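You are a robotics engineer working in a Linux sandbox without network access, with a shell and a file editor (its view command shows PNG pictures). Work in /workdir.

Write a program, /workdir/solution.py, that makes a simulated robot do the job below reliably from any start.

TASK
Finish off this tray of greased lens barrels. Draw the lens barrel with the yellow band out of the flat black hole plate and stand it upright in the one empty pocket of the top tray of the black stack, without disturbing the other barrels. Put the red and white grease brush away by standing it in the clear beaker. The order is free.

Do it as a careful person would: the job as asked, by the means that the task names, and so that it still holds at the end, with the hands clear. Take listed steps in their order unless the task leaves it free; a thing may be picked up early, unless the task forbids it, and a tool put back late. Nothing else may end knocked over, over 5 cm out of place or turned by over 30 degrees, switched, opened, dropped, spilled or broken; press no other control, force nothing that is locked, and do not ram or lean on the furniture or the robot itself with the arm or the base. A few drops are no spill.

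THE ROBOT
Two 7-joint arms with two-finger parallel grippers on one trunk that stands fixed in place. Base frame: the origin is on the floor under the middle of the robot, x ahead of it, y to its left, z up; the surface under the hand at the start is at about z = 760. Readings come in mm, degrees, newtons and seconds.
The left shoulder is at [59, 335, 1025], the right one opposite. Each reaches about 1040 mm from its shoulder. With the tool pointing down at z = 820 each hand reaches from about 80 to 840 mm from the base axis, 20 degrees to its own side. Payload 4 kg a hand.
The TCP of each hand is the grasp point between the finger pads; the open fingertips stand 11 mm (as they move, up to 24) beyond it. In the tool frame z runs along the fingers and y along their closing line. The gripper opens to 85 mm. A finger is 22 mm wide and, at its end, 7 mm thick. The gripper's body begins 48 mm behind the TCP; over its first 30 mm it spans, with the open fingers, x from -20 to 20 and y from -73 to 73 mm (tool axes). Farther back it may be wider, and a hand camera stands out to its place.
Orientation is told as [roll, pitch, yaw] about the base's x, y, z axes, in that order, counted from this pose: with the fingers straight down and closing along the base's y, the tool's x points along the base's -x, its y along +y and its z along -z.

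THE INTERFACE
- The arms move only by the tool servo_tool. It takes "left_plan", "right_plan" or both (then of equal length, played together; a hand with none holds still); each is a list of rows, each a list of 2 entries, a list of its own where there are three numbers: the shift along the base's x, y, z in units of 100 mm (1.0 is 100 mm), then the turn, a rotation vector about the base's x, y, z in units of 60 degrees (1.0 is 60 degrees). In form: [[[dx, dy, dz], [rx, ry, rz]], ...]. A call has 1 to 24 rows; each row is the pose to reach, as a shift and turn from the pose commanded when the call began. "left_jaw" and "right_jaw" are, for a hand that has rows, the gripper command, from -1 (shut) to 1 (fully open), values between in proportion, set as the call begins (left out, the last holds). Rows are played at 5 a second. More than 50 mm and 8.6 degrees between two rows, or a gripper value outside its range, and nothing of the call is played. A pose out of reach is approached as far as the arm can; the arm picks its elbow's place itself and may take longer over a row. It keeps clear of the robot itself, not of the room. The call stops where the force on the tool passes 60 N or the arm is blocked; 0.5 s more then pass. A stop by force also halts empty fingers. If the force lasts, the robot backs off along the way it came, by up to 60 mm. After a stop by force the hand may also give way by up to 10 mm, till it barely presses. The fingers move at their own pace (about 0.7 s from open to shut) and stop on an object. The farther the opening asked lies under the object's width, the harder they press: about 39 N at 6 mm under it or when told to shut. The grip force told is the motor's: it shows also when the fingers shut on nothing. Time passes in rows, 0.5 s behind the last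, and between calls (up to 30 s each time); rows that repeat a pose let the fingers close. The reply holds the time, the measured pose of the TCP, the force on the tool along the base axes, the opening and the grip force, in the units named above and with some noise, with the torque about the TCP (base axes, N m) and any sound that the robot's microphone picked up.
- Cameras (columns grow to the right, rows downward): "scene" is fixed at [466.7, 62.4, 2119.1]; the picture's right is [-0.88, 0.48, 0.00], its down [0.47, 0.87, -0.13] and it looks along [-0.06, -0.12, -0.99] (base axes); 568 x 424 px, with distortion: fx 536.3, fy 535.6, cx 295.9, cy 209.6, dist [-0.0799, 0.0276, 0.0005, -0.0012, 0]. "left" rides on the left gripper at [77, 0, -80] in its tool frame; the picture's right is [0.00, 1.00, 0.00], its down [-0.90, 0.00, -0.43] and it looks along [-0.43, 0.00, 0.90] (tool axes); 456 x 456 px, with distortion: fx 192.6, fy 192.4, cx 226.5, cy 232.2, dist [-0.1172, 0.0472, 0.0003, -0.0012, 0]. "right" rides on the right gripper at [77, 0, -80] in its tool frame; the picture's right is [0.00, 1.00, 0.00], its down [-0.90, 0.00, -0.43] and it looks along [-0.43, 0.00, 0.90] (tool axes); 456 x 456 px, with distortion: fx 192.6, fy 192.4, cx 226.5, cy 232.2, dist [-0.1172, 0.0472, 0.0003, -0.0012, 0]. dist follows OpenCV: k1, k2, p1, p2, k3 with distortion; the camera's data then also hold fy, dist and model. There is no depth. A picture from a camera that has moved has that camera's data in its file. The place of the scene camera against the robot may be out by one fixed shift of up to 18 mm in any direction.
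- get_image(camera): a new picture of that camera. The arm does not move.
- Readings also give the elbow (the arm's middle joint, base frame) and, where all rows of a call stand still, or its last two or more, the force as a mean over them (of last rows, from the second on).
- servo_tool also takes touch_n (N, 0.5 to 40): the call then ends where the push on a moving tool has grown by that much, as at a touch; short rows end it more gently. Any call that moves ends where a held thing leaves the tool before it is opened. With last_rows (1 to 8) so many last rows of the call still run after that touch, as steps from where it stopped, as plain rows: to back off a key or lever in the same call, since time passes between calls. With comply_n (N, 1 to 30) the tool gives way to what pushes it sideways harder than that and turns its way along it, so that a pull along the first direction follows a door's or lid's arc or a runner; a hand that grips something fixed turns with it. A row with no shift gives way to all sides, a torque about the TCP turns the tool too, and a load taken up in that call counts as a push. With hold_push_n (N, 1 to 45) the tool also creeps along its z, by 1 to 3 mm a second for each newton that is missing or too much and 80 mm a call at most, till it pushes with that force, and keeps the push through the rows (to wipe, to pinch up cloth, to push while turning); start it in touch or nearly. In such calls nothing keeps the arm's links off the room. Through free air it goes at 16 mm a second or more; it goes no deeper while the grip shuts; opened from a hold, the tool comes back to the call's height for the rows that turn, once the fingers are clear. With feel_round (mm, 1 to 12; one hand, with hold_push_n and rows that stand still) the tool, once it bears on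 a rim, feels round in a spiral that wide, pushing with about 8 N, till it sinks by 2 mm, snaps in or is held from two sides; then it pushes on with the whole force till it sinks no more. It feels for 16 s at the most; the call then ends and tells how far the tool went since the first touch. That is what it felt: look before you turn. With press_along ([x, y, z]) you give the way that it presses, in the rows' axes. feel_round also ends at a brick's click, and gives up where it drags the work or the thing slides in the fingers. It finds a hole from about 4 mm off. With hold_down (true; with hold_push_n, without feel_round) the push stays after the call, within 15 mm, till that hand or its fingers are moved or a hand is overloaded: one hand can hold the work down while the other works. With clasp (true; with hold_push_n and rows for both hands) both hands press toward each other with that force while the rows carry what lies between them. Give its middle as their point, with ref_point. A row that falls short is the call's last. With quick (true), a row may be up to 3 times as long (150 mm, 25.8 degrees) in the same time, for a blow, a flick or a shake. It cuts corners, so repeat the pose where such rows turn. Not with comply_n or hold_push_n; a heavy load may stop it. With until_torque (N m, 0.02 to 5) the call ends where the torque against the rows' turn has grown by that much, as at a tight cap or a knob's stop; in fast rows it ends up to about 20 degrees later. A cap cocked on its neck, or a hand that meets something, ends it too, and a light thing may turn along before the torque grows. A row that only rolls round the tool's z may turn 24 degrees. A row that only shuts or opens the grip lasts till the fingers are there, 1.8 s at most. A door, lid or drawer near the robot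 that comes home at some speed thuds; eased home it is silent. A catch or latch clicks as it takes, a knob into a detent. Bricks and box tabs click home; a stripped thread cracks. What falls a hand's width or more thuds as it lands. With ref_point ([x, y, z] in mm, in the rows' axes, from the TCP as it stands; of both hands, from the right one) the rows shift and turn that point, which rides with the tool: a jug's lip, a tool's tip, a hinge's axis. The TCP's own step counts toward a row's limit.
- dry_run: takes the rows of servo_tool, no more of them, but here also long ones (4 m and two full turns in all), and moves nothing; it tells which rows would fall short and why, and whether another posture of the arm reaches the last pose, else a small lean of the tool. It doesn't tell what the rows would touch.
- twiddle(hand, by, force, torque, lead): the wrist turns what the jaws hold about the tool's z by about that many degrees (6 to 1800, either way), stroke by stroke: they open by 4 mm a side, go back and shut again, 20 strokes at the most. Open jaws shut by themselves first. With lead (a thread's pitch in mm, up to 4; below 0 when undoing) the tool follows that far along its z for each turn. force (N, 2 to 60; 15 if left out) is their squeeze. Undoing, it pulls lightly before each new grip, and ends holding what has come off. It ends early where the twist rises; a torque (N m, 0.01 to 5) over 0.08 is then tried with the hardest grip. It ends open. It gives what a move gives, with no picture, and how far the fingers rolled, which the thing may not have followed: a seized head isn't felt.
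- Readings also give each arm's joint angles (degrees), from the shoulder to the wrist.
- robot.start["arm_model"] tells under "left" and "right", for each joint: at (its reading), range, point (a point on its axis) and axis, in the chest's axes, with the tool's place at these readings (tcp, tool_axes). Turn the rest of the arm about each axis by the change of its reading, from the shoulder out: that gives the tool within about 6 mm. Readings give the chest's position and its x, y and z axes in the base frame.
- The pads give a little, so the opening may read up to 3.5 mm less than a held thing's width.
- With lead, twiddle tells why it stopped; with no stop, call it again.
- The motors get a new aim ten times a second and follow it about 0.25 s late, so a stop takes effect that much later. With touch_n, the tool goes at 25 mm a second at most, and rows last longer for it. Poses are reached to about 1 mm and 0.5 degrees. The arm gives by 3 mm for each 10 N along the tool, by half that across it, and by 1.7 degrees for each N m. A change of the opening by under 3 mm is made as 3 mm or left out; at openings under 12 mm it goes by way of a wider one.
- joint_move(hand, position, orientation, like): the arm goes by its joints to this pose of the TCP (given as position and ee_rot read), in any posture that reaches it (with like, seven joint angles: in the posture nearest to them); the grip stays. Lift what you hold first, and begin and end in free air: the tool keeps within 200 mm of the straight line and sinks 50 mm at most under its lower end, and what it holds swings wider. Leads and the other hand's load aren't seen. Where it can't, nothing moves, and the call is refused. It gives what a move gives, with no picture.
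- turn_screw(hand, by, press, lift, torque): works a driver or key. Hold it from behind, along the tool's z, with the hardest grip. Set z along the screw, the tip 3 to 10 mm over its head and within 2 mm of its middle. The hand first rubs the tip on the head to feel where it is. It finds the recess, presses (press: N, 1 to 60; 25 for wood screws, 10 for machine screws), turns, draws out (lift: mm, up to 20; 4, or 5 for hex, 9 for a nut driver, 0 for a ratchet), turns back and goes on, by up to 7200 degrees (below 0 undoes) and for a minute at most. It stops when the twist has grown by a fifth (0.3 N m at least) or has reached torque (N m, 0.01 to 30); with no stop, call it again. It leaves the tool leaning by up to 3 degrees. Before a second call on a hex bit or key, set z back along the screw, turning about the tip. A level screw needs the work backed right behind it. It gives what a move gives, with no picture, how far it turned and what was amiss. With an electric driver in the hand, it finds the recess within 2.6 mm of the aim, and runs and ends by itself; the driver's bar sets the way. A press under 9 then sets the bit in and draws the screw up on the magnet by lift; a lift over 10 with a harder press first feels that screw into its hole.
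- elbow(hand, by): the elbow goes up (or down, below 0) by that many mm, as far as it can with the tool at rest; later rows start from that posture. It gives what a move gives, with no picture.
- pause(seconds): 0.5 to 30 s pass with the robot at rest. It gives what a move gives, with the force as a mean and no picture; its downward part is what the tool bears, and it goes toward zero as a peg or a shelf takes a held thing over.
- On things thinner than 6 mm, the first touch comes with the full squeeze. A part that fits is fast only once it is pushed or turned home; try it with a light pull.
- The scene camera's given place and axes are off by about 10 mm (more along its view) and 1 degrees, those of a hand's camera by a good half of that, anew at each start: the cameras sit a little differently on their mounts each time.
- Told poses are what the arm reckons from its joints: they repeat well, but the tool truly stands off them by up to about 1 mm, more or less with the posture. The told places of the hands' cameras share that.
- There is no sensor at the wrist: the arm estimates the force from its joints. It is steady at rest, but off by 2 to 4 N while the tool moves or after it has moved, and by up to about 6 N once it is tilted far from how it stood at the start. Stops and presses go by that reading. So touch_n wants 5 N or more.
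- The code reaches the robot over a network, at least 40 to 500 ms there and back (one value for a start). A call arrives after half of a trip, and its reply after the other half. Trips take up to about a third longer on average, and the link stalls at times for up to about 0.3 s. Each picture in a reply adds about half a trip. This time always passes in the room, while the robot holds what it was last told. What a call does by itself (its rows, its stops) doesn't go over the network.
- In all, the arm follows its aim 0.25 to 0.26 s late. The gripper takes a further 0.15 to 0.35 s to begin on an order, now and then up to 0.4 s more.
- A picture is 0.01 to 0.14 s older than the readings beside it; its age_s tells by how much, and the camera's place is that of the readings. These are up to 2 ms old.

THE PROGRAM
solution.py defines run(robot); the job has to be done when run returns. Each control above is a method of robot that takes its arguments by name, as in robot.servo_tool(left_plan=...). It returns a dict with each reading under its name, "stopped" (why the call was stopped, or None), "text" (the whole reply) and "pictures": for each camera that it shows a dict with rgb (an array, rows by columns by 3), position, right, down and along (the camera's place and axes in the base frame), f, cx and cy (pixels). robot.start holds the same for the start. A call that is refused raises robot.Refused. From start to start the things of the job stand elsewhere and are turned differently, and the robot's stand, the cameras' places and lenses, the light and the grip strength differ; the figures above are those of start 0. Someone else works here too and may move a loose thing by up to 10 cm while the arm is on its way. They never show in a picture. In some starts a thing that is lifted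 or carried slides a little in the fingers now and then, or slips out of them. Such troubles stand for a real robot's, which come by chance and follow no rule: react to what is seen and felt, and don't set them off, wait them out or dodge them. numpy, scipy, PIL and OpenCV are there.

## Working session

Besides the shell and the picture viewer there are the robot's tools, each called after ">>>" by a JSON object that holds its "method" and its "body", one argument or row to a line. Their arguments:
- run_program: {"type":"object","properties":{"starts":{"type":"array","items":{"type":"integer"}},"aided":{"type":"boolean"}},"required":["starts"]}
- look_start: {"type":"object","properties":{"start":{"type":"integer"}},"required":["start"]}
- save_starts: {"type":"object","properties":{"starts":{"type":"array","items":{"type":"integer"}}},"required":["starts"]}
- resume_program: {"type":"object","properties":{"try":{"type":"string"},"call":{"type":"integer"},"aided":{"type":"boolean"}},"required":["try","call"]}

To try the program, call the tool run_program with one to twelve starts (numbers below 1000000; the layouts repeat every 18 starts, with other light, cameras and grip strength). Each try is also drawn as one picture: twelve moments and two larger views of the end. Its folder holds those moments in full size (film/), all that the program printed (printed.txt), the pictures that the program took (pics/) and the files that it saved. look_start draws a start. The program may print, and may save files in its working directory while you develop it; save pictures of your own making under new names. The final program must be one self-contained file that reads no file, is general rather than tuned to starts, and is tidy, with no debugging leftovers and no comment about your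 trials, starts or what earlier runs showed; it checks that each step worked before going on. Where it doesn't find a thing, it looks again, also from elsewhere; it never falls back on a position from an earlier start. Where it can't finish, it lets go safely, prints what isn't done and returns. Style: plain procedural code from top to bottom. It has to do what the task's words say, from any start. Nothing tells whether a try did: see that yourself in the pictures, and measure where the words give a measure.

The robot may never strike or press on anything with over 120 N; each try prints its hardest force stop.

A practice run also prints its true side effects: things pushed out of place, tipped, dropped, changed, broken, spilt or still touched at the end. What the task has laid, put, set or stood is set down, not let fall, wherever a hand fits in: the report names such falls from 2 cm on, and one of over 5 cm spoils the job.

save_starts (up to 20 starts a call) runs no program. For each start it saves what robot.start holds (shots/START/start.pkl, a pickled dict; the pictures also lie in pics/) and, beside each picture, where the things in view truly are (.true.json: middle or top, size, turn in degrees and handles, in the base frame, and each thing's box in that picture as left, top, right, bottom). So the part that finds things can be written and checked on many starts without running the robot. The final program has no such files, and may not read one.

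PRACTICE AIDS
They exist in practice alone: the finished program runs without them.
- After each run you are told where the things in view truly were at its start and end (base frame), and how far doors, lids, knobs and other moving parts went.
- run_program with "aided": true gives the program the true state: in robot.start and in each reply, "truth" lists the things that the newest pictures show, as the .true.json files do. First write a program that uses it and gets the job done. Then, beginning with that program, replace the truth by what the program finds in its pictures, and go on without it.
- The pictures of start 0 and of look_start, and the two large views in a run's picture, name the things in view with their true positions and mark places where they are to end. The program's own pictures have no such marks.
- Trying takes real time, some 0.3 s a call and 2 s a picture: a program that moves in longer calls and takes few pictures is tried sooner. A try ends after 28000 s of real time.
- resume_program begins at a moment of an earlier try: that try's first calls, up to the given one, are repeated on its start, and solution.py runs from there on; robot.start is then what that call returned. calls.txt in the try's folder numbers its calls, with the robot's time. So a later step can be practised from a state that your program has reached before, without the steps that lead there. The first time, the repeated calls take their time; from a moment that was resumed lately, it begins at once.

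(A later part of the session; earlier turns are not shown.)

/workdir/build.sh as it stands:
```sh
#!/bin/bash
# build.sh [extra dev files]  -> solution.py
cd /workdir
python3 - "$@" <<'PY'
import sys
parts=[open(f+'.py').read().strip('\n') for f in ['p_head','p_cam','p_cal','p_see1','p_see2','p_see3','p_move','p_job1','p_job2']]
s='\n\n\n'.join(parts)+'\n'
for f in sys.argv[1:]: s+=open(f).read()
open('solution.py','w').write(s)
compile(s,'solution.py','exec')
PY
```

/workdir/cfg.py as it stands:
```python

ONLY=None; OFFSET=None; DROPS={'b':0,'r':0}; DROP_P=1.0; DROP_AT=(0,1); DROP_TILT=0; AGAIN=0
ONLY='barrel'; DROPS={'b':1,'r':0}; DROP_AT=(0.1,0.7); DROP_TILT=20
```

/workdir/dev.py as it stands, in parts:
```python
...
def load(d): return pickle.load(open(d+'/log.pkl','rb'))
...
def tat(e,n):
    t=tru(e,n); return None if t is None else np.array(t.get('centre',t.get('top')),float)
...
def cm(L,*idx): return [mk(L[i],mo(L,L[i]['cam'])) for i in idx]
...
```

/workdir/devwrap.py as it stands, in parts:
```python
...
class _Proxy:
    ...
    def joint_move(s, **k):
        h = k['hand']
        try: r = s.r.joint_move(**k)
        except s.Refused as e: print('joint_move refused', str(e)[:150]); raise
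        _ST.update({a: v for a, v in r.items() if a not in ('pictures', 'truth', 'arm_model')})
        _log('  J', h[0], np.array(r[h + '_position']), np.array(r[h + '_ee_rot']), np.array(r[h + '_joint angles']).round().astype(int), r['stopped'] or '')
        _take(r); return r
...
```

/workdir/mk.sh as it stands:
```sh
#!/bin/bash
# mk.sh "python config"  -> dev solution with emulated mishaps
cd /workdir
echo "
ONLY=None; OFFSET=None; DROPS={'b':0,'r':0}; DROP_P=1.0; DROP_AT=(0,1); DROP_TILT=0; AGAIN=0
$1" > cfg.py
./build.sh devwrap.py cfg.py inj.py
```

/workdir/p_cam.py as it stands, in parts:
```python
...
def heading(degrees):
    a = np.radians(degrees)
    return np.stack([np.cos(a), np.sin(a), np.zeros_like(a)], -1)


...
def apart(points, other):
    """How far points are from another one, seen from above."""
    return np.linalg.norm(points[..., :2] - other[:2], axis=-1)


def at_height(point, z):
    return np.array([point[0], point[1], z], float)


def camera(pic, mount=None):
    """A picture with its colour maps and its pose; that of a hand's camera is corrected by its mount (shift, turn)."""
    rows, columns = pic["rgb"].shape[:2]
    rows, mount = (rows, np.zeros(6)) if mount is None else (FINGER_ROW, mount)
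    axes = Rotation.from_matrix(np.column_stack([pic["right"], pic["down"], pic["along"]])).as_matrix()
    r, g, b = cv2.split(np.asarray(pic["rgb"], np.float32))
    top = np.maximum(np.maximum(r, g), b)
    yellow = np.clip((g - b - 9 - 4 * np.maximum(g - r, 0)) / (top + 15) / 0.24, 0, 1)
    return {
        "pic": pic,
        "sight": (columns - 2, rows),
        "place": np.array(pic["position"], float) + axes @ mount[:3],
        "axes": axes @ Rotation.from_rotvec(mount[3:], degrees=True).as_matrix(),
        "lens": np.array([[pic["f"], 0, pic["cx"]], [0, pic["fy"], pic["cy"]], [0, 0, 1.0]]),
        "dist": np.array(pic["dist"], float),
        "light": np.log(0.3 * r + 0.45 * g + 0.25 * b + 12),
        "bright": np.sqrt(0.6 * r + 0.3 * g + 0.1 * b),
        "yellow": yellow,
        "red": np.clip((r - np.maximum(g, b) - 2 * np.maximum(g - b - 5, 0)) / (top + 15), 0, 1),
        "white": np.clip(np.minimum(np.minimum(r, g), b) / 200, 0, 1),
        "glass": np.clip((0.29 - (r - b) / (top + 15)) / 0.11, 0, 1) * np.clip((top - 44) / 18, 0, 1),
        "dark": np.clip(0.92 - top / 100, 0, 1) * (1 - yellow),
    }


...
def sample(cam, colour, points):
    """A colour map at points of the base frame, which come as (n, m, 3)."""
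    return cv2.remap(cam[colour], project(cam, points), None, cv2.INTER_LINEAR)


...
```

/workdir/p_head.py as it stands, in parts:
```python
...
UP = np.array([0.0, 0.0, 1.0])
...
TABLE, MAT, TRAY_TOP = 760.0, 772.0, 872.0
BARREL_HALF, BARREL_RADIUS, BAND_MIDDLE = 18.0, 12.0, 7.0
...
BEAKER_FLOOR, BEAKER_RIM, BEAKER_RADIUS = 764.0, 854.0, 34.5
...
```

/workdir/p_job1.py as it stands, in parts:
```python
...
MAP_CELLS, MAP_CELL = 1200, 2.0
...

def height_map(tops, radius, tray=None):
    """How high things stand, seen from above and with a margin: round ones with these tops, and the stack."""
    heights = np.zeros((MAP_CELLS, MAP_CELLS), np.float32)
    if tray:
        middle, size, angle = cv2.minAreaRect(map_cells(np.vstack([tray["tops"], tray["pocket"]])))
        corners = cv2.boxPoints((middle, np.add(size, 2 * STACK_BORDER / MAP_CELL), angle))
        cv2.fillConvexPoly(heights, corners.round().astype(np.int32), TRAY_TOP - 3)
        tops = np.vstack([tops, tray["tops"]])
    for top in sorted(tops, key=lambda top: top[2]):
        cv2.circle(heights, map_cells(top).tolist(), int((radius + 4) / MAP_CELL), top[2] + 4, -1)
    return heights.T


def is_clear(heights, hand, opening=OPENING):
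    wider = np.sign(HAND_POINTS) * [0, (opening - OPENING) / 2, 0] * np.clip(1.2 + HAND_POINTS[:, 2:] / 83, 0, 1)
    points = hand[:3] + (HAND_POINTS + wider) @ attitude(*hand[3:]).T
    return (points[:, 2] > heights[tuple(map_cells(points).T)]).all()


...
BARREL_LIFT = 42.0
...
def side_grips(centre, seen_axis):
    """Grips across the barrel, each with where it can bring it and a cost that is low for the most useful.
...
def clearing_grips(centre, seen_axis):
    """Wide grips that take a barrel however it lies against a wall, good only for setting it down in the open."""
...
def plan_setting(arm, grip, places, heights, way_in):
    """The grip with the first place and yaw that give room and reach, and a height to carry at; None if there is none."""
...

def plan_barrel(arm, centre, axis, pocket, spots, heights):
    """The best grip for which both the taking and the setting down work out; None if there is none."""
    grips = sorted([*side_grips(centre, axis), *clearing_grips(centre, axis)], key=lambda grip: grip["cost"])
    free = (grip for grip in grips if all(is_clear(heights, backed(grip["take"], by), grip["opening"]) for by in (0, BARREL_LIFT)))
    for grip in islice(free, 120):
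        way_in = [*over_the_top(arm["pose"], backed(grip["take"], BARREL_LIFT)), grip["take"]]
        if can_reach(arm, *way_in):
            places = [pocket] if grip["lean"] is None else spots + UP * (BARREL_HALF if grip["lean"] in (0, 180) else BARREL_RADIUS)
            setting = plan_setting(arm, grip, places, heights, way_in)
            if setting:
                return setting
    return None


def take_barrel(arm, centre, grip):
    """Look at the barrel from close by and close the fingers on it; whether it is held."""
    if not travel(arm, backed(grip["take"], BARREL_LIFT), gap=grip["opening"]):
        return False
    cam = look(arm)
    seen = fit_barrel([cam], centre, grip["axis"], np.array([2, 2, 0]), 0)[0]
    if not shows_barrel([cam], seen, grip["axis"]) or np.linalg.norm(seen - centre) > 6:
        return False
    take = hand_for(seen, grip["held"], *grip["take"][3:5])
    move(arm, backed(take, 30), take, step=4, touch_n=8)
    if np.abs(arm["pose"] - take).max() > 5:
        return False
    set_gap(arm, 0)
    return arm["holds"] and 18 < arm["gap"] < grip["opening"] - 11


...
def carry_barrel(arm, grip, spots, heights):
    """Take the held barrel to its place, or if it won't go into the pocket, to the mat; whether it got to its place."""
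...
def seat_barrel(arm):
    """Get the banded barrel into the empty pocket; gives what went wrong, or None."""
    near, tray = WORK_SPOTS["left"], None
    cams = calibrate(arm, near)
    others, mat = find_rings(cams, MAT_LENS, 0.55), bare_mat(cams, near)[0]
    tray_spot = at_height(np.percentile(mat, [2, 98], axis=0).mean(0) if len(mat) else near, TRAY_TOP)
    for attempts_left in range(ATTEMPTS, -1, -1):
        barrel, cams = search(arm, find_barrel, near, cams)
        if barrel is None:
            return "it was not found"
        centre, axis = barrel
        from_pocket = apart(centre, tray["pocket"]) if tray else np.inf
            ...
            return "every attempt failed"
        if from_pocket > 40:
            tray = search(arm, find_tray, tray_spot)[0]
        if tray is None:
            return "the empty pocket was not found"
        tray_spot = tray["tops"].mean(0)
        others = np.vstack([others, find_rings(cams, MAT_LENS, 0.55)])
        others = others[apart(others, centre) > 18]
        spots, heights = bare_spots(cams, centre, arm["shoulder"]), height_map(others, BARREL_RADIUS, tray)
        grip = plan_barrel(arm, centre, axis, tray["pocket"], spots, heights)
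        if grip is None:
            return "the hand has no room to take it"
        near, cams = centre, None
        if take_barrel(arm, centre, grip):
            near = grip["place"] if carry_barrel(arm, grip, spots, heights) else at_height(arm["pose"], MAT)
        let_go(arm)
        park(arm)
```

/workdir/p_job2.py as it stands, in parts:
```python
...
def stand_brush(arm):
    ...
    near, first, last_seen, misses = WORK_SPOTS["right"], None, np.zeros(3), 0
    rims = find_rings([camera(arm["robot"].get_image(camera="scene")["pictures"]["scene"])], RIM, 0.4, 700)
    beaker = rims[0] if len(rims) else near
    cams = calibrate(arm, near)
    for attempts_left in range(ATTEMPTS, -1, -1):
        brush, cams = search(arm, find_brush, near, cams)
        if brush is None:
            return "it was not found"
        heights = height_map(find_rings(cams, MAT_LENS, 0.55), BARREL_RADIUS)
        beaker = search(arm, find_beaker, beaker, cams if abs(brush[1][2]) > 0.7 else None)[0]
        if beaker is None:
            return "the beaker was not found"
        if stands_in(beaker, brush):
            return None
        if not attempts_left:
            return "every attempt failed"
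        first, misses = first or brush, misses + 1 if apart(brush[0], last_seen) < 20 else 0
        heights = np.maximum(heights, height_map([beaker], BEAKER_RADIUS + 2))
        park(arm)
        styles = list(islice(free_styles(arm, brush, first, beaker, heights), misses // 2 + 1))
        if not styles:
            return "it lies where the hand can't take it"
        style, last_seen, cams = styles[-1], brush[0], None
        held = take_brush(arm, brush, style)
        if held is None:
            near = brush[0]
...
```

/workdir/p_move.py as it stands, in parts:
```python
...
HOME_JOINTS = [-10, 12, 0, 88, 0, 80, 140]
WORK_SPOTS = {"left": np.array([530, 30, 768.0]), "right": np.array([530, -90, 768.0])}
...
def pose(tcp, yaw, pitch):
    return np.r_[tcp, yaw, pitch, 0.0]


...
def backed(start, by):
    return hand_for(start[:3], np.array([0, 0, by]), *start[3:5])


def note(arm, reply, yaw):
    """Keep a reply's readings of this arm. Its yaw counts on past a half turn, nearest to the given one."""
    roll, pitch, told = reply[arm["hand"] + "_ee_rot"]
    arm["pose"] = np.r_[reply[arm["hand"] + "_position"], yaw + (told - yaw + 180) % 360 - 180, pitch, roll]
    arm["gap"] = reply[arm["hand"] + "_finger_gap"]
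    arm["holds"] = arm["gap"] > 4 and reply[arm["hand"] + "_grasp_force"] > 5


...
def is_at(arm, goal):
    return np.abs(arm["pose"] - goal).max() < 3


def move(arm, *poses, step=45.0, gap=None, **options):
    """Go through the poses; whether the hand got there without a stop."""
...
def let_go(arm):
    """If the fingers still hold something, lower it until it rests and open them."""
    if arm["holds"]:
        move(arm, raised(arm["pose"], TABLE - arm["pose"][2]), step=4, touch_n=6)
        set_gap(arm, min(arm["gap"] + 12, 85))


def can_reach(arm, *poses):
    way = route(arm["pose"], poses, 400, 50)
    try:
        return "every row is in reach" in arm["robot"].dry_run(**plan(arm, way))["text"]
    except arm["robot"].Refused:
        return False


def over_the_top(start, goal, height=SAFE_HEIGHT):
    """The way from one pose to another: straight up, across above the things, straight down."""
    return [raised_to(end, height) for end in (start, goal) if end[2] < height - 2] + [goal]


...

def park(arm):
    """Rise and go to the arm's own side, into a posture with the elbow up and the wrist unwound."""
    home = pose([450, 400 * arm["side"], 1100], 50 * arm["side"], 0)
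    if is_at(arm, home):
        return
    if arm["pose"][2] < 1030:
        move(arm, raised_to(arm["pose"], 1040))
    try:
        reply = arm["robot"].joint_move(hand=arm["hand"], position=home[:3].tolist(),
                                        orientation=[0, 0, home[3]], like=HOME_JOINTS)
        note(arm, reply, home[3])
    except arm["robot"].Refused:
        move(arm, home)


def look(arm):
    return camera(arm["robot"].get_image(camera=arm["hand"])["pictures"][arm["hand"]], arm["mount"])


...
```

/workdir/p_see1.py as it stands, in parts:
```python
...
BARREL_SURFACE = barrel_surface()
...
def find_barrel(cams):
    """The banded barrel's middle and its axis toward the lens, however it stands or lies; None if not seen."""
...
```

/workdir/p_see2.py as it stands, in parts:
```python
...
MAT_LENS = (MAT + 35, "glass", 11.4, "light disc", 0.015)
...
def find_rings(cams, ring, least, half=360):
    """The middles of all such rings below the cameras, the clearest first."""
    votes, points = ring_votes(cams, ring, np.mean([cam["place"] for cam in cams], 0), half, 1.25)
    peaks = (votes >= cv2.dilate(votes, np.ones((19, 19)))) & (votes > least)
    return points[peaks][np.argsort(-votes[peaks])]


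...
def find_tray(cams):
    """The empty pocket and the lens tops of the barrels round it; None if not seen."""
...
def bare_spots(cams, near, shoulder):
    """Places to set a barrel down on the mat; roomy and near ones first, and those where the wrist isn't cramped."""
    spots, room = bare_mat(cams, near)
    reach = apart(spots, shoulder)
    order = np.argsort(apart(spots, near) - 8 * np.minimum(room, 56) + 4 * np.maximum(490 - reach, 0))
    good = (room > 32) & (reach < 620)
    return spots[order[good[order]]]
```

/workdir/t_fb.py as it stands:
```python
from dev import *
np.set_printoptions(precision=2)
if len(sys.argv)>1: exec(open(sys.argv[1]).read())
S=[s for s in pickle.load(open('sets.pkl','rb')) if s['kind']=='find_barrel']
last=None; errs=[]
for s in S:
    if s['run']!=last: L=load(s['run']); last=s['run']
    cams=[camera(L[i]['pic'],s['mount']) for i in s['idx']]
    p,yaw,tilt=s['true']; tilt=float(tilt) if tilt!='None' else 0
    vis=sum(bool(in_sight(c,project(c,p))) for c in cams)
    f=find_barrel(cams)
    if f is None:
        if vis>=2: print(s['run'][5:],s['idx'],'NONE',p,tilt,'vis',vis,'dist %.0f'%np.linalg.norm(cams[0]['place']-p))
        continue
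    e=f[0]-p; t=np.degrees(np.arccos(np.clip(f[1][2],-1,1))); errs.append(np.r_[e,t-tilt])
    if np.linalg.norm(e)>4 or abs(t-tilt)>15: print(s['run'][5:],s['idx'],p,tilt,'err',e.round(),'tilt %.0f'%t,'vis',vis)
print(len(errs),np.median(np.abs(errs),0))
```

View /workdir/v/a.png

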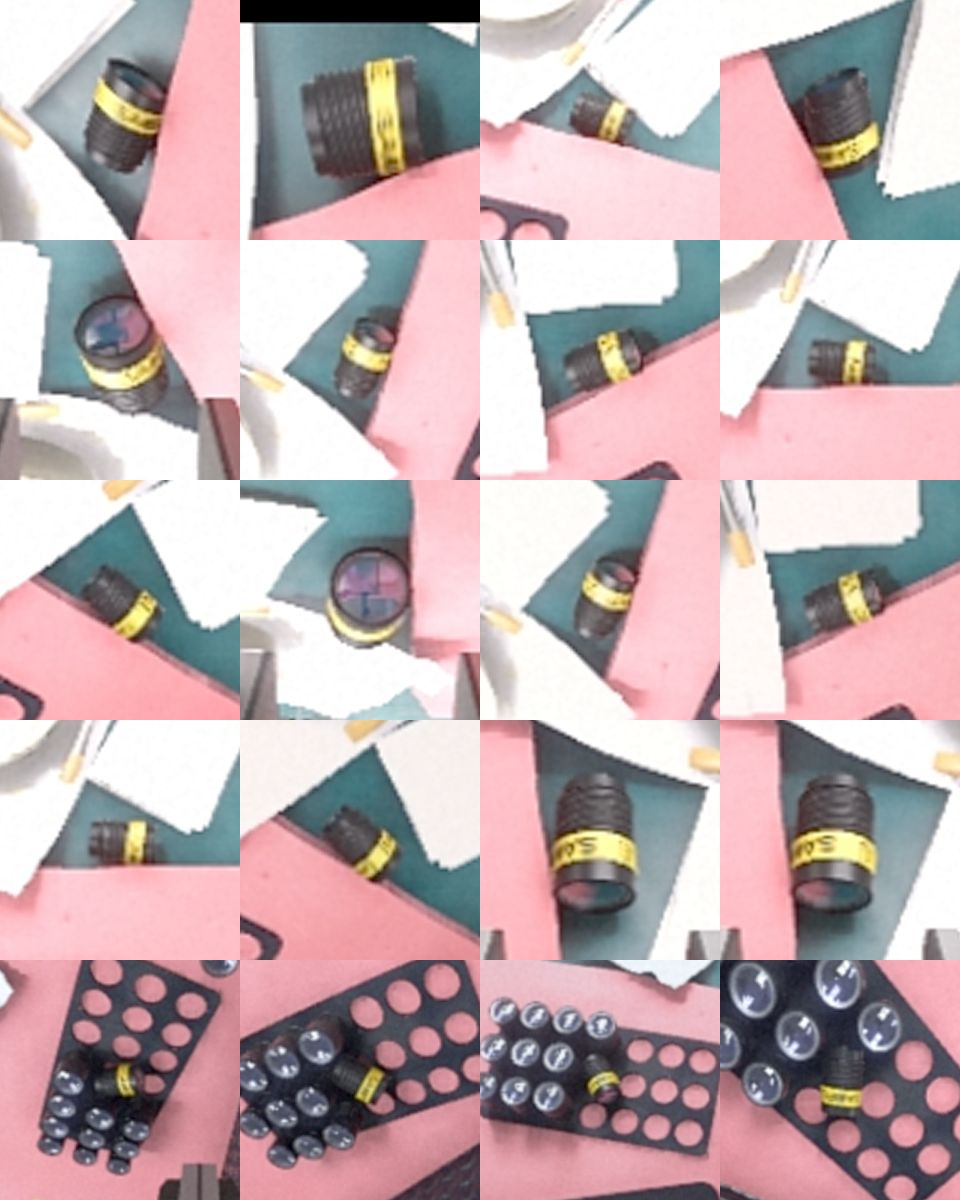

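```bash
cd /workdir && cat > t_r1.py <<'E'
from dev import *
L=load('runs/034_start1215')
c0=cm(L,*range(0,8)); c1=cm(L,13,14,15,16); tray=find_tray(cm(L,17,18,19,20))
others=np.vstack([find_rings(c0,MAT_LENS,0.55),find_rings(c1,MAT_LENS,0.55)])
centre,axis=find_barrel(c1); print(centre,axis)
others=others[apart(others,centre)>18]
print(others[apart(others,centre)<70]-centre)
print([ (np.array(t['centre'])-centre).round() for t in L[13]['truth'] if 'barrel' in t['name'] and apart(np.array(t['centre']),centre)<70])
for rad in (12,10,8):
    H=height_map(others,rad,tray)
    for nm,G in (('side',side_grips),('clear',clearing_grips)):
        g=[g for g in G(centre,axis) if all(is_clear(H,backed(g['take'],by),g['opening']) for by in (0,42))]
        print(rad,nm,len(g),[(x['take'][3:5].round().tolist(),x['lean']) for x in sorted(g,key=lambda g:g['cost'])[:5]])
E
python3 t_r1.py; grep "dry" runs/034_start1215/log.txt | cut -c1-200 | sort | uniq -c | sort -rn | head -5
```

```text
[562.5 -10.  790.1] [-0.5  0.9  0. ]
[[ 32.3  -6.7  16.9]
 [ 59.8  -9.2  16.9]
 [ 34.8  25.8  16.9]
 [ 63.6  23.3  16.9]
 [ 28.6 -40.4  16.9]
 [  1.1 -37.9  16.9]
 [ 62.8  23.   16.9]
 [ 31.5  -7.   16.9]
 [ 35.3  25.5  16.9]
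 [ 60.3  -9.5  16.9]
 [ 29.  -40.8  16.9]
 [  1.5 -37.   16.9]]
[array([ 1.,  1., -3.]), array([  1., -37.,  -0.]), array([35., 27., -0.])]
12 side 0 []
12 clear 0 []
10 side 10 [([119.0, 5.0], -90), ([119.0, 15.0], -90), ([119.0, 0.0], -90), ([299.0, 0.0], 90), ([299.0, -5.0], 90)]
10 clear 0 []
8 side 10 [([119.0, 5.0], -90), ([119.0, 15.0], -90), ([119.0, 0.0], -90), ([299.0, 0.0], 90), ([299.0, -5.0], 90)]
8 clear 1 [([292.0, -5.0], 90)]
```

```bash
cd /workdir && cat t_sets.py; python3 t_sets.py | tail -3; cat > t_c.py <<'E'
from dev import *
import glob
# greenness of table vs lens
for run in ['034_start1212','034_start1215','034_start1202','034_start1211','034_start1213','034_start1217','034_start1216','031_start1103','031_start1106','031_start1109']:
    L=load('runs/'+run); out=[]
    c=cm(L,0,3,5); p=tat(L[0],'sample lens barrel')
    G=[];T=[]
    for cam in c:
        r,g,b=cv2.split(cam['pic']['rgb'].astype(np.float32)); top=np.maximum(np.maximum(r,g),b)
        cam['green']=(g-r)/(top+15); cam['gb']=(b-g)/(top+15)
        pts=(p+BARREL_SURFACE[3][3]*[.8,.8,1])[None]; G.append(sample(cam,'green',pts)[0])
        m=(cam['green']>0.2)&(cam['glass']>.5); T.append(cam['green'][:250][m[:250]])
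    print(run,np.percentile(np.concatenate(G),[10,50,90,99]).round(2).tolist(),len(np.concatenate(T)),np.percentile(np.concatenate(T),[10,50,90]).round(2).tolist())
E
python3 t_c.py
```

```text
# collect the picture sets used for find_barrel / find_brush from all logged runs
import glob,pickle,re,os,numpy as np
out=[]
for d in sorted(glob.glob('runs/0*')):
    if not os.path.exists(d+'/log.txt') or not os.path.exists(d+'/log.pkl'): continue
    L=pickle.load(open(d+'/log.pkl','rb')); cur=[]; true={}
    for l in open(d+'/log.txt'):
        m=re.search(r' T (sample lens barrel|grease brush) \[(.*)\] (\S+) (\S+)',l)
        if m: true[m[1]]=(np.array(eval(m[2])),m[3],m[4])
        m=re.search(r'pic (\d+) (\w+) (\w*)',l)
        if m and m[2]!='scene' and m[3] in('calibrate','seat_barrel','stand_brush'): cur.append(int(m[1]))
        elif m: cur=[]
        m=re.search(r'= (find_\w+)',l)
        if m and m[1]!='find_rings':
            if cur and m[1] in('find_barrel','find_brush'):
                h='left' if m[1]=='find_barrel' else 'right'
                cur=[i for i in cur if L[i]['cam']==h]
                mo=[e['state']['mount_'+h] for e in L if 'mount_'+h in e['state']]
                n='sample lens barrel' if h=='left' else 'grease brush'
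                if mo and n in true: out.append(dict(kind=m[1],run=d,idx=cur,mount=mo[0],true=true[n]))
            cur=[]
pickle.dump(out,open('sets.pkl','wb')); print(len(out),sum(o['kind']=='find_barrel' for o in out))
443 271
034_start1212 [-0.06, -0.03, -0.02, -0.01] 51112 [0.24, 0.33, 0.43]
034_start1215 [0.02, 0.03, 0.05, 0.06] 44818 [0.25, 0.36, 0.47]
034_start1202 [-0.02, -0.0, 0.01, 0.01] 67133 [0.24, 0.33, 0.45]
034_start1211 [-0.02, -0.01, 0.01, 0.01] 32976 [0.23, 0.32, 0.39]
034_start1213 [0.05, 0.07, 0.08, 0.09] 56766 [0.26, 0.35, 0.43]
034_start1217 [0.01, 0.02, 0.03, 0.04] 54561 [0.23, 0.33, 0.42]
034_start1216 [0.03, 0.05, 0.07, 0.09] 55326 [0.26, 0.36, 0.44]
031_start1103 [-0.04, -0.02, -0.01, 0.0] 33477 [0.23, 0.33, 0.41]
031_start1106 [-0.04, -0.02, -0.01, 0.0] 48621 [0.24, 0.32, 0.43]
031_start1109 [-0.01, 0.0, 0.01, 0.03] 54554 [0.23, 0.33, 0.43]
```

```bash
cd /workdir && cp p_cam.py /tmp/p_cam_old.py && python3 - <<'E'
s=open('p_cam.py').read()
s=s.replace('''(top + 15) / 0.24, 0, 1)
''','''(top + 15) / 0.24, 0, 1)
    not_green = np.clip((0.22 - (g - r) / (top + 15)) / 0.08, 0, 1)
''')
s=s.replace('''np.clip((top - 44) / 18, 0, 1),''','''np.clip((top - 44) / 18, 0, 1) * not_green,''')
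s=s.replace('''0, 1) * (1 - yellow),''','''0, 1) * (1 - yellow) * not_green,''')
open('p_cam.py','w').write(s)
E
time python3 t_fb.py
```

```text
013_start9 [24, 25, 26, 27] NONE [284. -67.  12.] 90.0 vis 4 dist 1058
013_start9 [28, 29, 30, 31] NONE [284. -67.  12.] 90.0 vis 4 dist 1028
013_start9 [32, 33, 34, 35] NONE [284. -67.  12.] 90.0 vis 4 dist 1064
013_start9 [42, 43, 44, 45] NONE [284. -67.  12.] 90.0 vis 2 dist 1064
015_start10 [23, 24, 25] NONE [749. 119. 784.] 90.0 vis 3 dist 254
015_start10 [37, 38, 39] NONE [749. 119. 784.] 90.0 vis 2 dist 442
033_start1201 [31, 32, 33, 34] NONE [450. -54. 790.] 0.0 vis 4 dist 268
033_start1201 [49, 50, 51, 52] NONE [538. 117. 872.] 0.0 vis 4 dist 255
033_start1202 [17, 18, 19, 20] NONE [491. 169. 790.] 180.0 vis 4 dist 291
033_start1203 [13, 14, 15, 16] [516.  66. 787.] 101.0 err [-3. 13. -2.] tilt 78 vis 4
034_start1211 [13, 14, 15, 16] [513.  30. 790.] 180.0 err [-2. -0. -4.] tilt 170 vis 4
246 [0.4  0.51 0.48 4.16]
real	1m54.390s
user	1m53.162s
sys	0m0.984s
```

```bash
cd /workdir && grep -v "dry " runs/034_start1216/log.txt | awk '($1>=88 && $1<=112)||($1>=129 && $1<=156)' | grep -v "find_rings\|measure_ring\|let_go" | cut -c1-250 | head -60
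```

```text
  91.3    l 22 [385.3  20.2 840.3] [  0.4  44.9 150.5] gap 23.5 32.8 F [-0.4  0.3  1.6] [ 55  34  -1 145 -26 -44   1]  
  91.3       T sample lens barrel [408.0, 7.0, 828.0] 44.0 93
  91.3 > lower_barrel
  94.4    l 13 [386.2  19.8 796.9] [  0.   45.4 149.9] gap 23.5 32.5 F [1.1 0.4 4.2] [ 48  46 -11 145 -28 -58   3]  
  94.4       T sample lens barrel [409.0, 7.0, 785.0] 46.0 93
  95.4    l 1 [385.5  19.8 796.2] [  0.   45.4 149.8] gap 33.2 0.1 F [-0.2 -0.7  3.1] [ 48  46 -11 145 -28 -58   3]  
  95.4       T sample lens barrel [408.0, 7.0, 784.0] 61.0 90
  97.0    l 2 [383.7  21.2 798.2] [ -0.1  45.2 149.9] gap 33.5 0.1 F [-0.7  0.   0.2] [ 36  49 -27 145 -35 -64  15]  ['left hand out of reach, approached as far as the arm can: row 1 (row 1: joint 4 at its end (1 is at the should']
  97.0  = lower_barrel  True cpu 0.01
  97.0  = carry_barrel  True cpu 0.02
  99.8    l 7 [ 383.7   21.2 1041. ] [ -0.1  45.3 149.9] gap 33.5 0.1 F [-0.3  0.  -0.1] [  43   -2  -13  128 -122  -21  105]  
 106.8   J l [ 450.1  400.1 1100.2] [ 0.   0.  50.1] [-14  12  -4  84   1  85 139] 
 109.7    l 11 [370.8  -1.5 979.9] [  0.  -18.1  11.9] gap 33.5 0.1 F [0.6 1.2 0.3] [ 37  22 -28  99  32  61  89]  
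 109.7    pic 22 left seat_barrel
 111.8    l 7 [387.1 -25.3 979.6] [  0.1 -17.9  56.7] gap 33.5 0.1 F [-0.2  0.7  0.2] [ 47  33 -18  78  26  81  54]  
 111.8    pic 23 left seat_barrel
 134.8    l 19 [444.9 -13.8 838.5] [  0.  -24.8 150.1] gap 40.5 0.0 F [-0.4 -0.2 -2.1] [39 58 -1 56 -3 90 -9]  
 134.8       T sample lens barrel [375.0, 74.0, 784.0] -128.0 90
 134.8       T sample lens barrel [372.0, 86.0, 784.0] -128.0 90
 134.8    pic 30 left take_barrel
 134.8  = fit_barrel [[399.05, 13.27, 784.01], [0.87, -0.5, 0.0], -1.09]
 134.8  = shows_barrel False
 134.8  = take_barrel  False cpu 0.04
 136.7    l 6 [ 444.7  -13.7 1026.9] [  0.1 -24.2 150.1] gap 40.5 0.0 F [ 1.7  0.1 -2.3] [ 39  51  -1  35  -4 117 -11]  ['left hand out of reach, approached as far as the arm can: row 5 (row 5: joint 6 at its end (1 is at the should']
 136.7       T sample lens barrel [371.0, 98.0, 784.0] -128.0 90
 145.0   J l [ 450.2  400.3 1100.1] [ 0.1  0.1 50.2] [-15  12  -6  83   1  85 139] 
 147.9    l 11 [371.4  -2.7 979.9] [  0.  -18.2  11.4] gap 40.5 0.0 F [ 0.1  1.  -0.1] [ 36  22 -30  98  32  62  89]  
 147.9    pic 31 left seat_barrel
 150.0    l 7 [388.4 -26.6 979.9] [  0.  -17.8  57. ] gap 40.5 0.0 F [-0.6 -0.4  0.4] [ 46  33 -19  78  26  81  53]  
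 150.0    pic 32 left seat_barrel
 152.5    l 9 [415.5 117.8 980.2] [-0.1 30.  86.6] gap 40.5 0.0 F [ 0.2 -1.5 -0.4] [-11  18 -25 109 -28  53  98]  
 152.5    pic 33 left seat_barrel
 155.1    l 9 [425.4 -19.7 979.3] [ -0.2 -15.3 122. ] gap 40.5 0.0 F [0.7 1.1 0.7] [48 41  6 61  0 93 14]  
 155.1    pic 34 left seat_barrel
 155.1  = find_barrel  [[372.09, 97.81, 783.79], [0.79, -0.62, 0.0]] cpu 0.37
```

```bash
cd /workdir && python3 - <<'E'
s=open('p_see2.py').read()
s=s.replace("np.maximum(490 - reach, 0)","np.maximum(530 - reach, 0)")
open('p_see2.py','w').write(s)

s=open('p_move.py').read()
old=s[s.index("def park"):s.index("def look(arm)")]
new='''def park(arm):
    """Rise clear of the things and go to the arm's own side, into a posture with the elbow up and the wrist unwound."""
    home = pose([450, 400 * arm["side"], 1100], 50 * arm["side"], 0)
    for pitch in (0, 30, -30):
        if arm["pose"][2] < 1010:
            move(arm, pose(at_height(arm["pose"], 1050), arm["pose"][3], pitch))
    if is_at(arm, home):
        return
    try:
        reply = arm["robot"].joint_move(hand=arm["hand"], position=home[:3].tolist(),
                                        orientation=[0, 0, home[3]], like=HOME_JOINTS)
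        note(arm, reply, home[3])
    except arm["robot"].Refused:
        move(arm, home)


'''
s=s.replace(old,new)
open('p_move.py','w').write(s)

s=open('p_job1.py').read()
s=s.replace('''def height_map(tops, radius, tray=None):
    """How high things stand, seen from above and with a margin: round ones with these tops, and the stack."""''','''def height_map(tops, radius, tray=None):
    """How high things stand, seen from above: round ones with these tops, and the stack."""''')
s=s.replace("int((radius + 4) / MAP_CELL)","int(radius / MAP_CELL)")
old=s[s.index("def plan_barrel"):s.index("def take_barrel")]
new='''def plan_barrel(arm, centre, axis, pocket, spots, heights, missed):
    """The best grip for which both the taking and the setting down work out; None if there is none.

    Grips that close along the same line as ones that missed come late.
    """
    grips = [*side_grips(centre, axis), *clearing_grips(centre, axis)]
    grips.sort(key=lambda grip: grip["cost"] + 2500 * sum(abs(heading(grip["take"][3]) @ heading(yaw)) > 0.8 for yaw in missed))
    free = (grip for grip in grips if all(is_clear(heights, backed(grip["take"], by), grip["opening"]) for by in (0, BARREL_LIFT)))
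    for grip in islice(free, 120):
        way_in = [*over_the_top(arm["pose"], backed(grip["take"], BARREL_LIFT)), grip["take"]]
        if can_reach(arm, *way_in):
            places = [pocket] if grip["lean"] is None else spots + UP * (BARREL_HALF if grip["lean"] in (0, 180) else BARREL_RADIUS)
            setting = plan_setting(arm, grip, places, heights, way_in)
            if setting:
                return setting
    return None


'''
s=s.replace(old,new)
s=s.replace('''near, tray = WORK_SPOTS["left"], None
''','''near, tray, missed = WORK_SPOTS["left"], None, []
''')
old=s[s.index("        spots, heights = bare_spots"):]
new='''        spots, missed = bare_spots(cams, centre, arm["shoulder"]), missed if apart(centre, near) < 12 else []
        for margin in (4, 0):
            heights = height_map(others, BARREL_RADIUS + margin, tray)
            grip = plan_barrel(arm, centre, axis, tray["pocket"], spots, heights, missed)
            if grip:
                break
        else:
            return "the hand has no room to take it"
        if take_barrel(arm, centre, grip):
            near = grip["place"] if carry_barrel(arm, grip, spots, heights) else at_height(arm["pose"], MAT)
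            cams, missed = None, []
        else:
            near, cams, missed = centre, None, missed + [grip["take"][3]]
        let_go(arm)
        park(arm)
'''
s=s.replace(old,new)
open('p_job1.py','w').write(s)
s=open('p_job2.py').read()
s=s.replace("height_map(find_rings(cams, MAT_LENS, 0.55), BARREL_RADIUS)","height_map(find_rings(cams, MAT_LENS, 0.55), BARREL_RADIUS + 4)")
s=s.replace("height_map([beaker], BEAKER_RADIUS + 2)","height_map([beaker], BEAKER_RADIUS + 6)")
open('p_job2.py','w').write(s)
E
cat > t_r2.py <<'E'
from dev import *
L=load('runs/034_start1215')
c0=cm(L,*range(0,8)); c1=cm(L,13,14,15,16); tray=find_tray(cm(L,17,18,19,20))
others=np.vstack([find_rings(c0,MAT_LENS,0.55),find_rings(c1,MAT_LENS,0.55)])
centre,axis=find_barrel(c1); print(centre,axis)
others=others[apart(others,centre)>18]
for rad in (16,14,12):
    H=height_map(others,rad,tray)
    for nm,G in (('side',side_grips),('clear',clearing_grips)):
        g=[g for g in G(centre,axis) if all(is_clear(H,backed(g['take'],by),g['opening']) for by in (0,42))]
        print(rad,nm,len(g),[(x['take'][3:5].round().tolist(),x['lean']) for x in sorted(g,key=lambda g:g['cost'])[:5]])
E
python3 t_r2.py; grep -n "open\|emul" runs/034_start1215/calls.txt | head; sed -n 1,60p runs/034_start1215/calls.txt | cut -c1-100 | sed -n 30,45p; sed -n 30,48p runs/034_start1212/calls.txt | cut -c1-100
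```

```text
[562.5 -10.  790.1] [-0.5  0.9  0. ]
16 side 0 []
16 clear 0 []
14 side 10 [([119.0, 5.0], -90), ([119.0, 15.0], -90), ([119.0, 0.0], -90), ([299.0, 0.0], 90), ([299.0, -5.0], 90)]
14 clear 0 []
12 side 10 [([119.0, 5.0], -90), ([119.0, 15.0], -90), ([119.0, 0.0], -90), ([299.0, 0.0], 90), ([299.0, -5.0], 90)]
12 clear 1 [([292.0, -5.0], 90)]
30 43.3 s get_image
31 46.6 s servo_tool
32 47.9 s servo_tool
33 48.7 s servo_tool
34 49.9 s servo_tool
35 51.8 s servo_tool
36 53.2 s servo_tool
37 54.7 s servo_tool
38 57.7 s joint_move
39 61.0 s servo_tool
40 61.1 s get_image
41 63.1 s servo_tool
42 63.2 s get_image
43 66.4 s servo_tool
44 66.5 s get_image
45 69.0 s servo_tool
30 50.6 s get_image
31 54.1 s servo_tool
32 55.7 s servo_tool
33 56.9 s servo_tool
34 58.5 s servo_tool
35 60.0 s servo_tool
36 61.7 s servo_tool
37 63.5 s servo_tool
38 67.1 s joint_move
39 70.0 s servo_tool
40 70.5 s get_image
41 73.0 s servo_tool
42 73.4 s get_image
43 76.3 s servo_tool
44 76.8 s get_image
45 79.9 s servo_tool
46 80.3 s get_image
47 83.1 s servo_tool
48 83.5 s get_image
```

```bash
cd /workdir && ./mk.sh "ONLY='barrel'"
```

```text
(no output)
```

>>> {"method": "resume_program", "body": {
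  "try": "034_start1215",
  "call": 38,
  "aided": true
}}

```text
start 1215: the program ran to its end; ended at 186 s after 75 calls; force stops 0; side effects: none; picture: runs/035_start1215/film.png
truly, at the start (base frame, mm): sample lens barrel middle [484.0, -6.0, 790.0], turned -90.0 degrees; front right pocket top [488.0, 117.0, 854.0], turned -77.0 degrees; grease brush middle [434.0, -261.0, 764.0], turned 65.0 degrees; beaker top [750.0, -220.0, 764.0], turned -90.0 degrees; lens barrel middle [478.0, 161.0, 872.0], turned -90.0 degrees; lens barrel middle [468.0, 205.0, 872.0], turned -90.0 degrees; lens barrel middle [533.0, 128.0, 872.0], turned -90.0 degrees; lens barrel middle [523.0, 172.0, 872.0], turned -90.0 degrees; lens barrel middle [458.0, 249.0, 872.0], turned -90.0 degrees; lens barrel middle [513.0, 215.0, 872.0], turned -90.0 degrees; lens barrel middle [503.0, 259.0, 872.0], turned -90.0 degrees; lens barrel middle [578.0, 138.0, 872.0], turned -90.0 degrees; lens barrel middle [568.0, 182.0, 872.0], turned -90.0 degrees; lens barrel middle [558.0, 226.0, 872.0], turned -90.0 degrees; top blister tray middle [562.0, 203.0, 862.0], turned -77.0 degrees; lens barrel middle [434.0, 28.0, 790.0], turned -150.0 degrees
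truly, at the end (base frame, mm): sample lens barrel middle [488.0, 119.0, 872.0], turned -85.0 degrees; front right pocket top [488.0, 117.0, 854.0], turned -77.0 degrees; grease brush middle [434.0, -261.0, 764.0], turned 65.0 degrees; beaker top [750.0, -220.0, 764.0], turned -90.0 degrees; lens barrel middle [503.0, 259.0, 872.0], turned -90.0 degrees; lens barrel middle [458.0, 249.0, 872.0], turned -90.0 degrees; lens barrel middle [548.0, 270.0, 872.0], turned -90.0 degrees; greased lens barrel middle [592.0, 280.0, 872.0], turned -136.0 degrees; lens barrel middle [513.0, 215.0, 872.0], turned -90.0 degrees; lens barrel middle [468.0, 205.0, 872.0], turned -90.0 degrees; lens barrel middle [558.0, 226.0, 872.0], turned -90.0 degrees; black mesh dust cover middle [462.0, -421.0, 794.0], its own corners [[397.0, -378.0, 762.0], [358.0, -476.0, 763.0], [556.0, -520.0, 765.0], [554.0, -328.0, 762.0]], 65% lying open; greased lens barrel middle [637.0, 290.0, 872.0], turned 155.0 degrees; greased lens barrel middle [602.0, 236.0, 872.0], turned -128.0 degrees; top blister tray middle [562.0, 203.0, 862.0], turned -77.0 degrees; lens barrel middle [523.0, 172.0, 872.0], turned -90.0 degrees
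truly, parts that move: loupe case lid turns from 0 (shut) to 100 (open) degrees: -0 at the start, -0 to -0 on the way, -0 at the end
90 true [564.  -9. 787.] 85 err [-1. -1.  2.] tilt 90 None
90 true [564.  -9. 787.] 85 err [-1. -1.  2.] tilt 90 ([120.0, 5.0], -90, 5, [419.0, -58.0, 784.0], 150, 40.0, 845)
139 true [419. -54. 784.] 90 err [-0. -1.  1.] tilt 90 ([153.0, 55.0], None, -35, [488.0, 118.0, 872.0], 75, 40.0, 940)
t 186 pics 27 takes 2/0 pokes 2
```

>>> {"method": "resume_program", "body": {
  "try": "034_start1212",
  "call": 38,
  "aided": true
}}

```text
start 1212: the program ran to its end; ended at 341 s after 131 calls; force stops 0; side effects: none; picture: runs/036_start1212/film.png
truly, at the start (base frame, mm): sample lens barrel middle [484.0, 44.0, 790.0], turned -90.0 degrees; front right pocket top [488.0, 167.0, 854.0], turned -77.0 degrees; grease brush middle [434.0, -211.0, 764.0], turned 65.0 degrees; beaker top [795.0, -164.0, 764.0], turned 173.0 degrees; lens barrel middle [478.0, 211.0, 872.0], turned -90.0 degrees; lens barrel middle [533.0, 178.0, 872.0], turned -90.0 degrees; lens barrel middle [468.0, 255.0, 872.0], turned -90.0 degrees; lens barrel middle [523.0, 222.0, 872.0], turned -90.0 degrees; lens barrel middle [458.0, 299.0, 872.0], turned -90.0 degrees; lens barrel middle [513.0, 265.0, 872.0], turned -90.0 degrees; lens barrel middle [578.0, 188.0, 872.0], turned -90.0 degrees; lens barrel middle [434.0, 78.0, 790.0], turned -150.0 degrees; lens barrel middle [568.0, 232.0, 872.0], turned -90.0 degrees; lens barrel middle [503.0, 309.0, 872.0], turned -90.0 degrees; lens barrel middle [558.0, 276.0, 872.0], turned -90.0 degrees; top blister tray middle [562.0, 253.0, 862.0], turned -77.0 degrees
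truly, at the end (base frame, mm): sample lens barrel middle [487.0, 168.0, 872.0], turned -170.0 degrees; front right pocket top [488.0, 167.0, 854.0], turned -77.0 degrees; grease brush middle [434.0, -211.0, 764.0], turned 65.0 degrees; beaker top [795.0, -164.0, 764.0], turned 173.0 degrees; lens barrel middle [458.0, 299.0, 872.0], turned -90.0 degrees; lens barrel middle [503.0, 309.0, 872.0], turned -90.0 degrees; lens barrel middle [548.0, 320.0, 872.0], turned -90.0 degrees; lens barrel middle [468.0, 255.0, 872.0], turned -90.0 degrees; lens barrel middle [513.0, 265.0, 872.0], turned -90.0 degrees; greased lens barrel middle [592.0, 330.0, 872.0], turned -136.0 degrees; lens barrel middle [558.0, 276.0, 872.0], turned -90.0 degrees; greased lens barrel middle [602.0, 286.0, 872.0], turned -128.0 degrees; lens barrel middle [478.0, 211.0, 872.0], turned -90.0 degrees; lens barrel middle [523.0, 222.0, 872.0], turned -90.0 degrees; greased lens barrel middle [637.0, 340.0, 872.0], turned 155.0 degrees; top blister tray middle [562.0, 253.0, 862.0], turned -77.0 degrees
truly, parts that move: loupe case lid turns from 0 (shut) to 100 (open) degrees: -0 at the start, -0 to -0 on the way, -0 at the end
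106 true [451. -75. 772.] 90 err [-4.  1.  0.] tilt 75 ([-13.0, -45.0], None, 30, [487.0, 169.0, 872.0], 105, 40.0, 940)
148 true [451. -75. 772.] 90 err [-1.  1.  0.] tilt 90 ([167.0, 55.0], None, -35, [487.0, 169.0, 872.0], 105, 40.0, 940)
208 true [451. -75. 772.] 90 err [-1.  1.  1.] tilt 90 ([128.0, -5.0], 90, -5, [434.0, -26.0, 784.0], 120, 56.0, 845)
266 true [435. -24. 784.] 90 err [-1.  1.  1.] tilt 90 ([160.0, 55.0], None, -35, [487.0, 169.0, 872.0], 105, 40.0, 940)
t 341 pics 45 takes 4/0 pokes 7
```

```bash
cd /workdir && mkdir -p old/v036 && cp p_*.py old/v036/ && ./build.sh && awk 'length>120{c++; print FILENAME":"NR": "length} END{print c}' solution.py | tr '\n' ' ' && python3 - <<'E'
import ast,re
s=open('solution.py').read(); t=ast.parse(s)
names=set()
for n in t.body:
    if isinstance(n,ast.FunctionDef): names.add(n.name)
    elif isinstance(n,(ast.Assign,)):
        for x in ast.walk(n.targets[0]):
            if isinstance(x,ast.Name): names.add(x.id)
    elif isinstance(n,(ast.Import,ast.ImportFrom)):
        for a in n.names: names.add(a.asname or a.name)
print('\nunused/once:',[n for n in names if len(re.findall(r'\b'+n+r'\b',s))<2])
E
```

```text
solution.py:145: 127 solution.py:150: 132 solution.py:154: 135 solution.py:182: 126 solution.py:212: 123 solution.py:214: 140 solution.py:286: 135 solution.py:351: 127 solution.py:480: 126 solution.py:484: 122 solution.py:487: 124 solution.py:749: 125 solution.py:773: 122 solution.py:784: 126 solution.py:795: 128 solution.py:796: 131 solution.py:800: 132 solution.py:829: 121 solution.py:847: 121 solution.py:931: 126 20 
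unused/once: []
```

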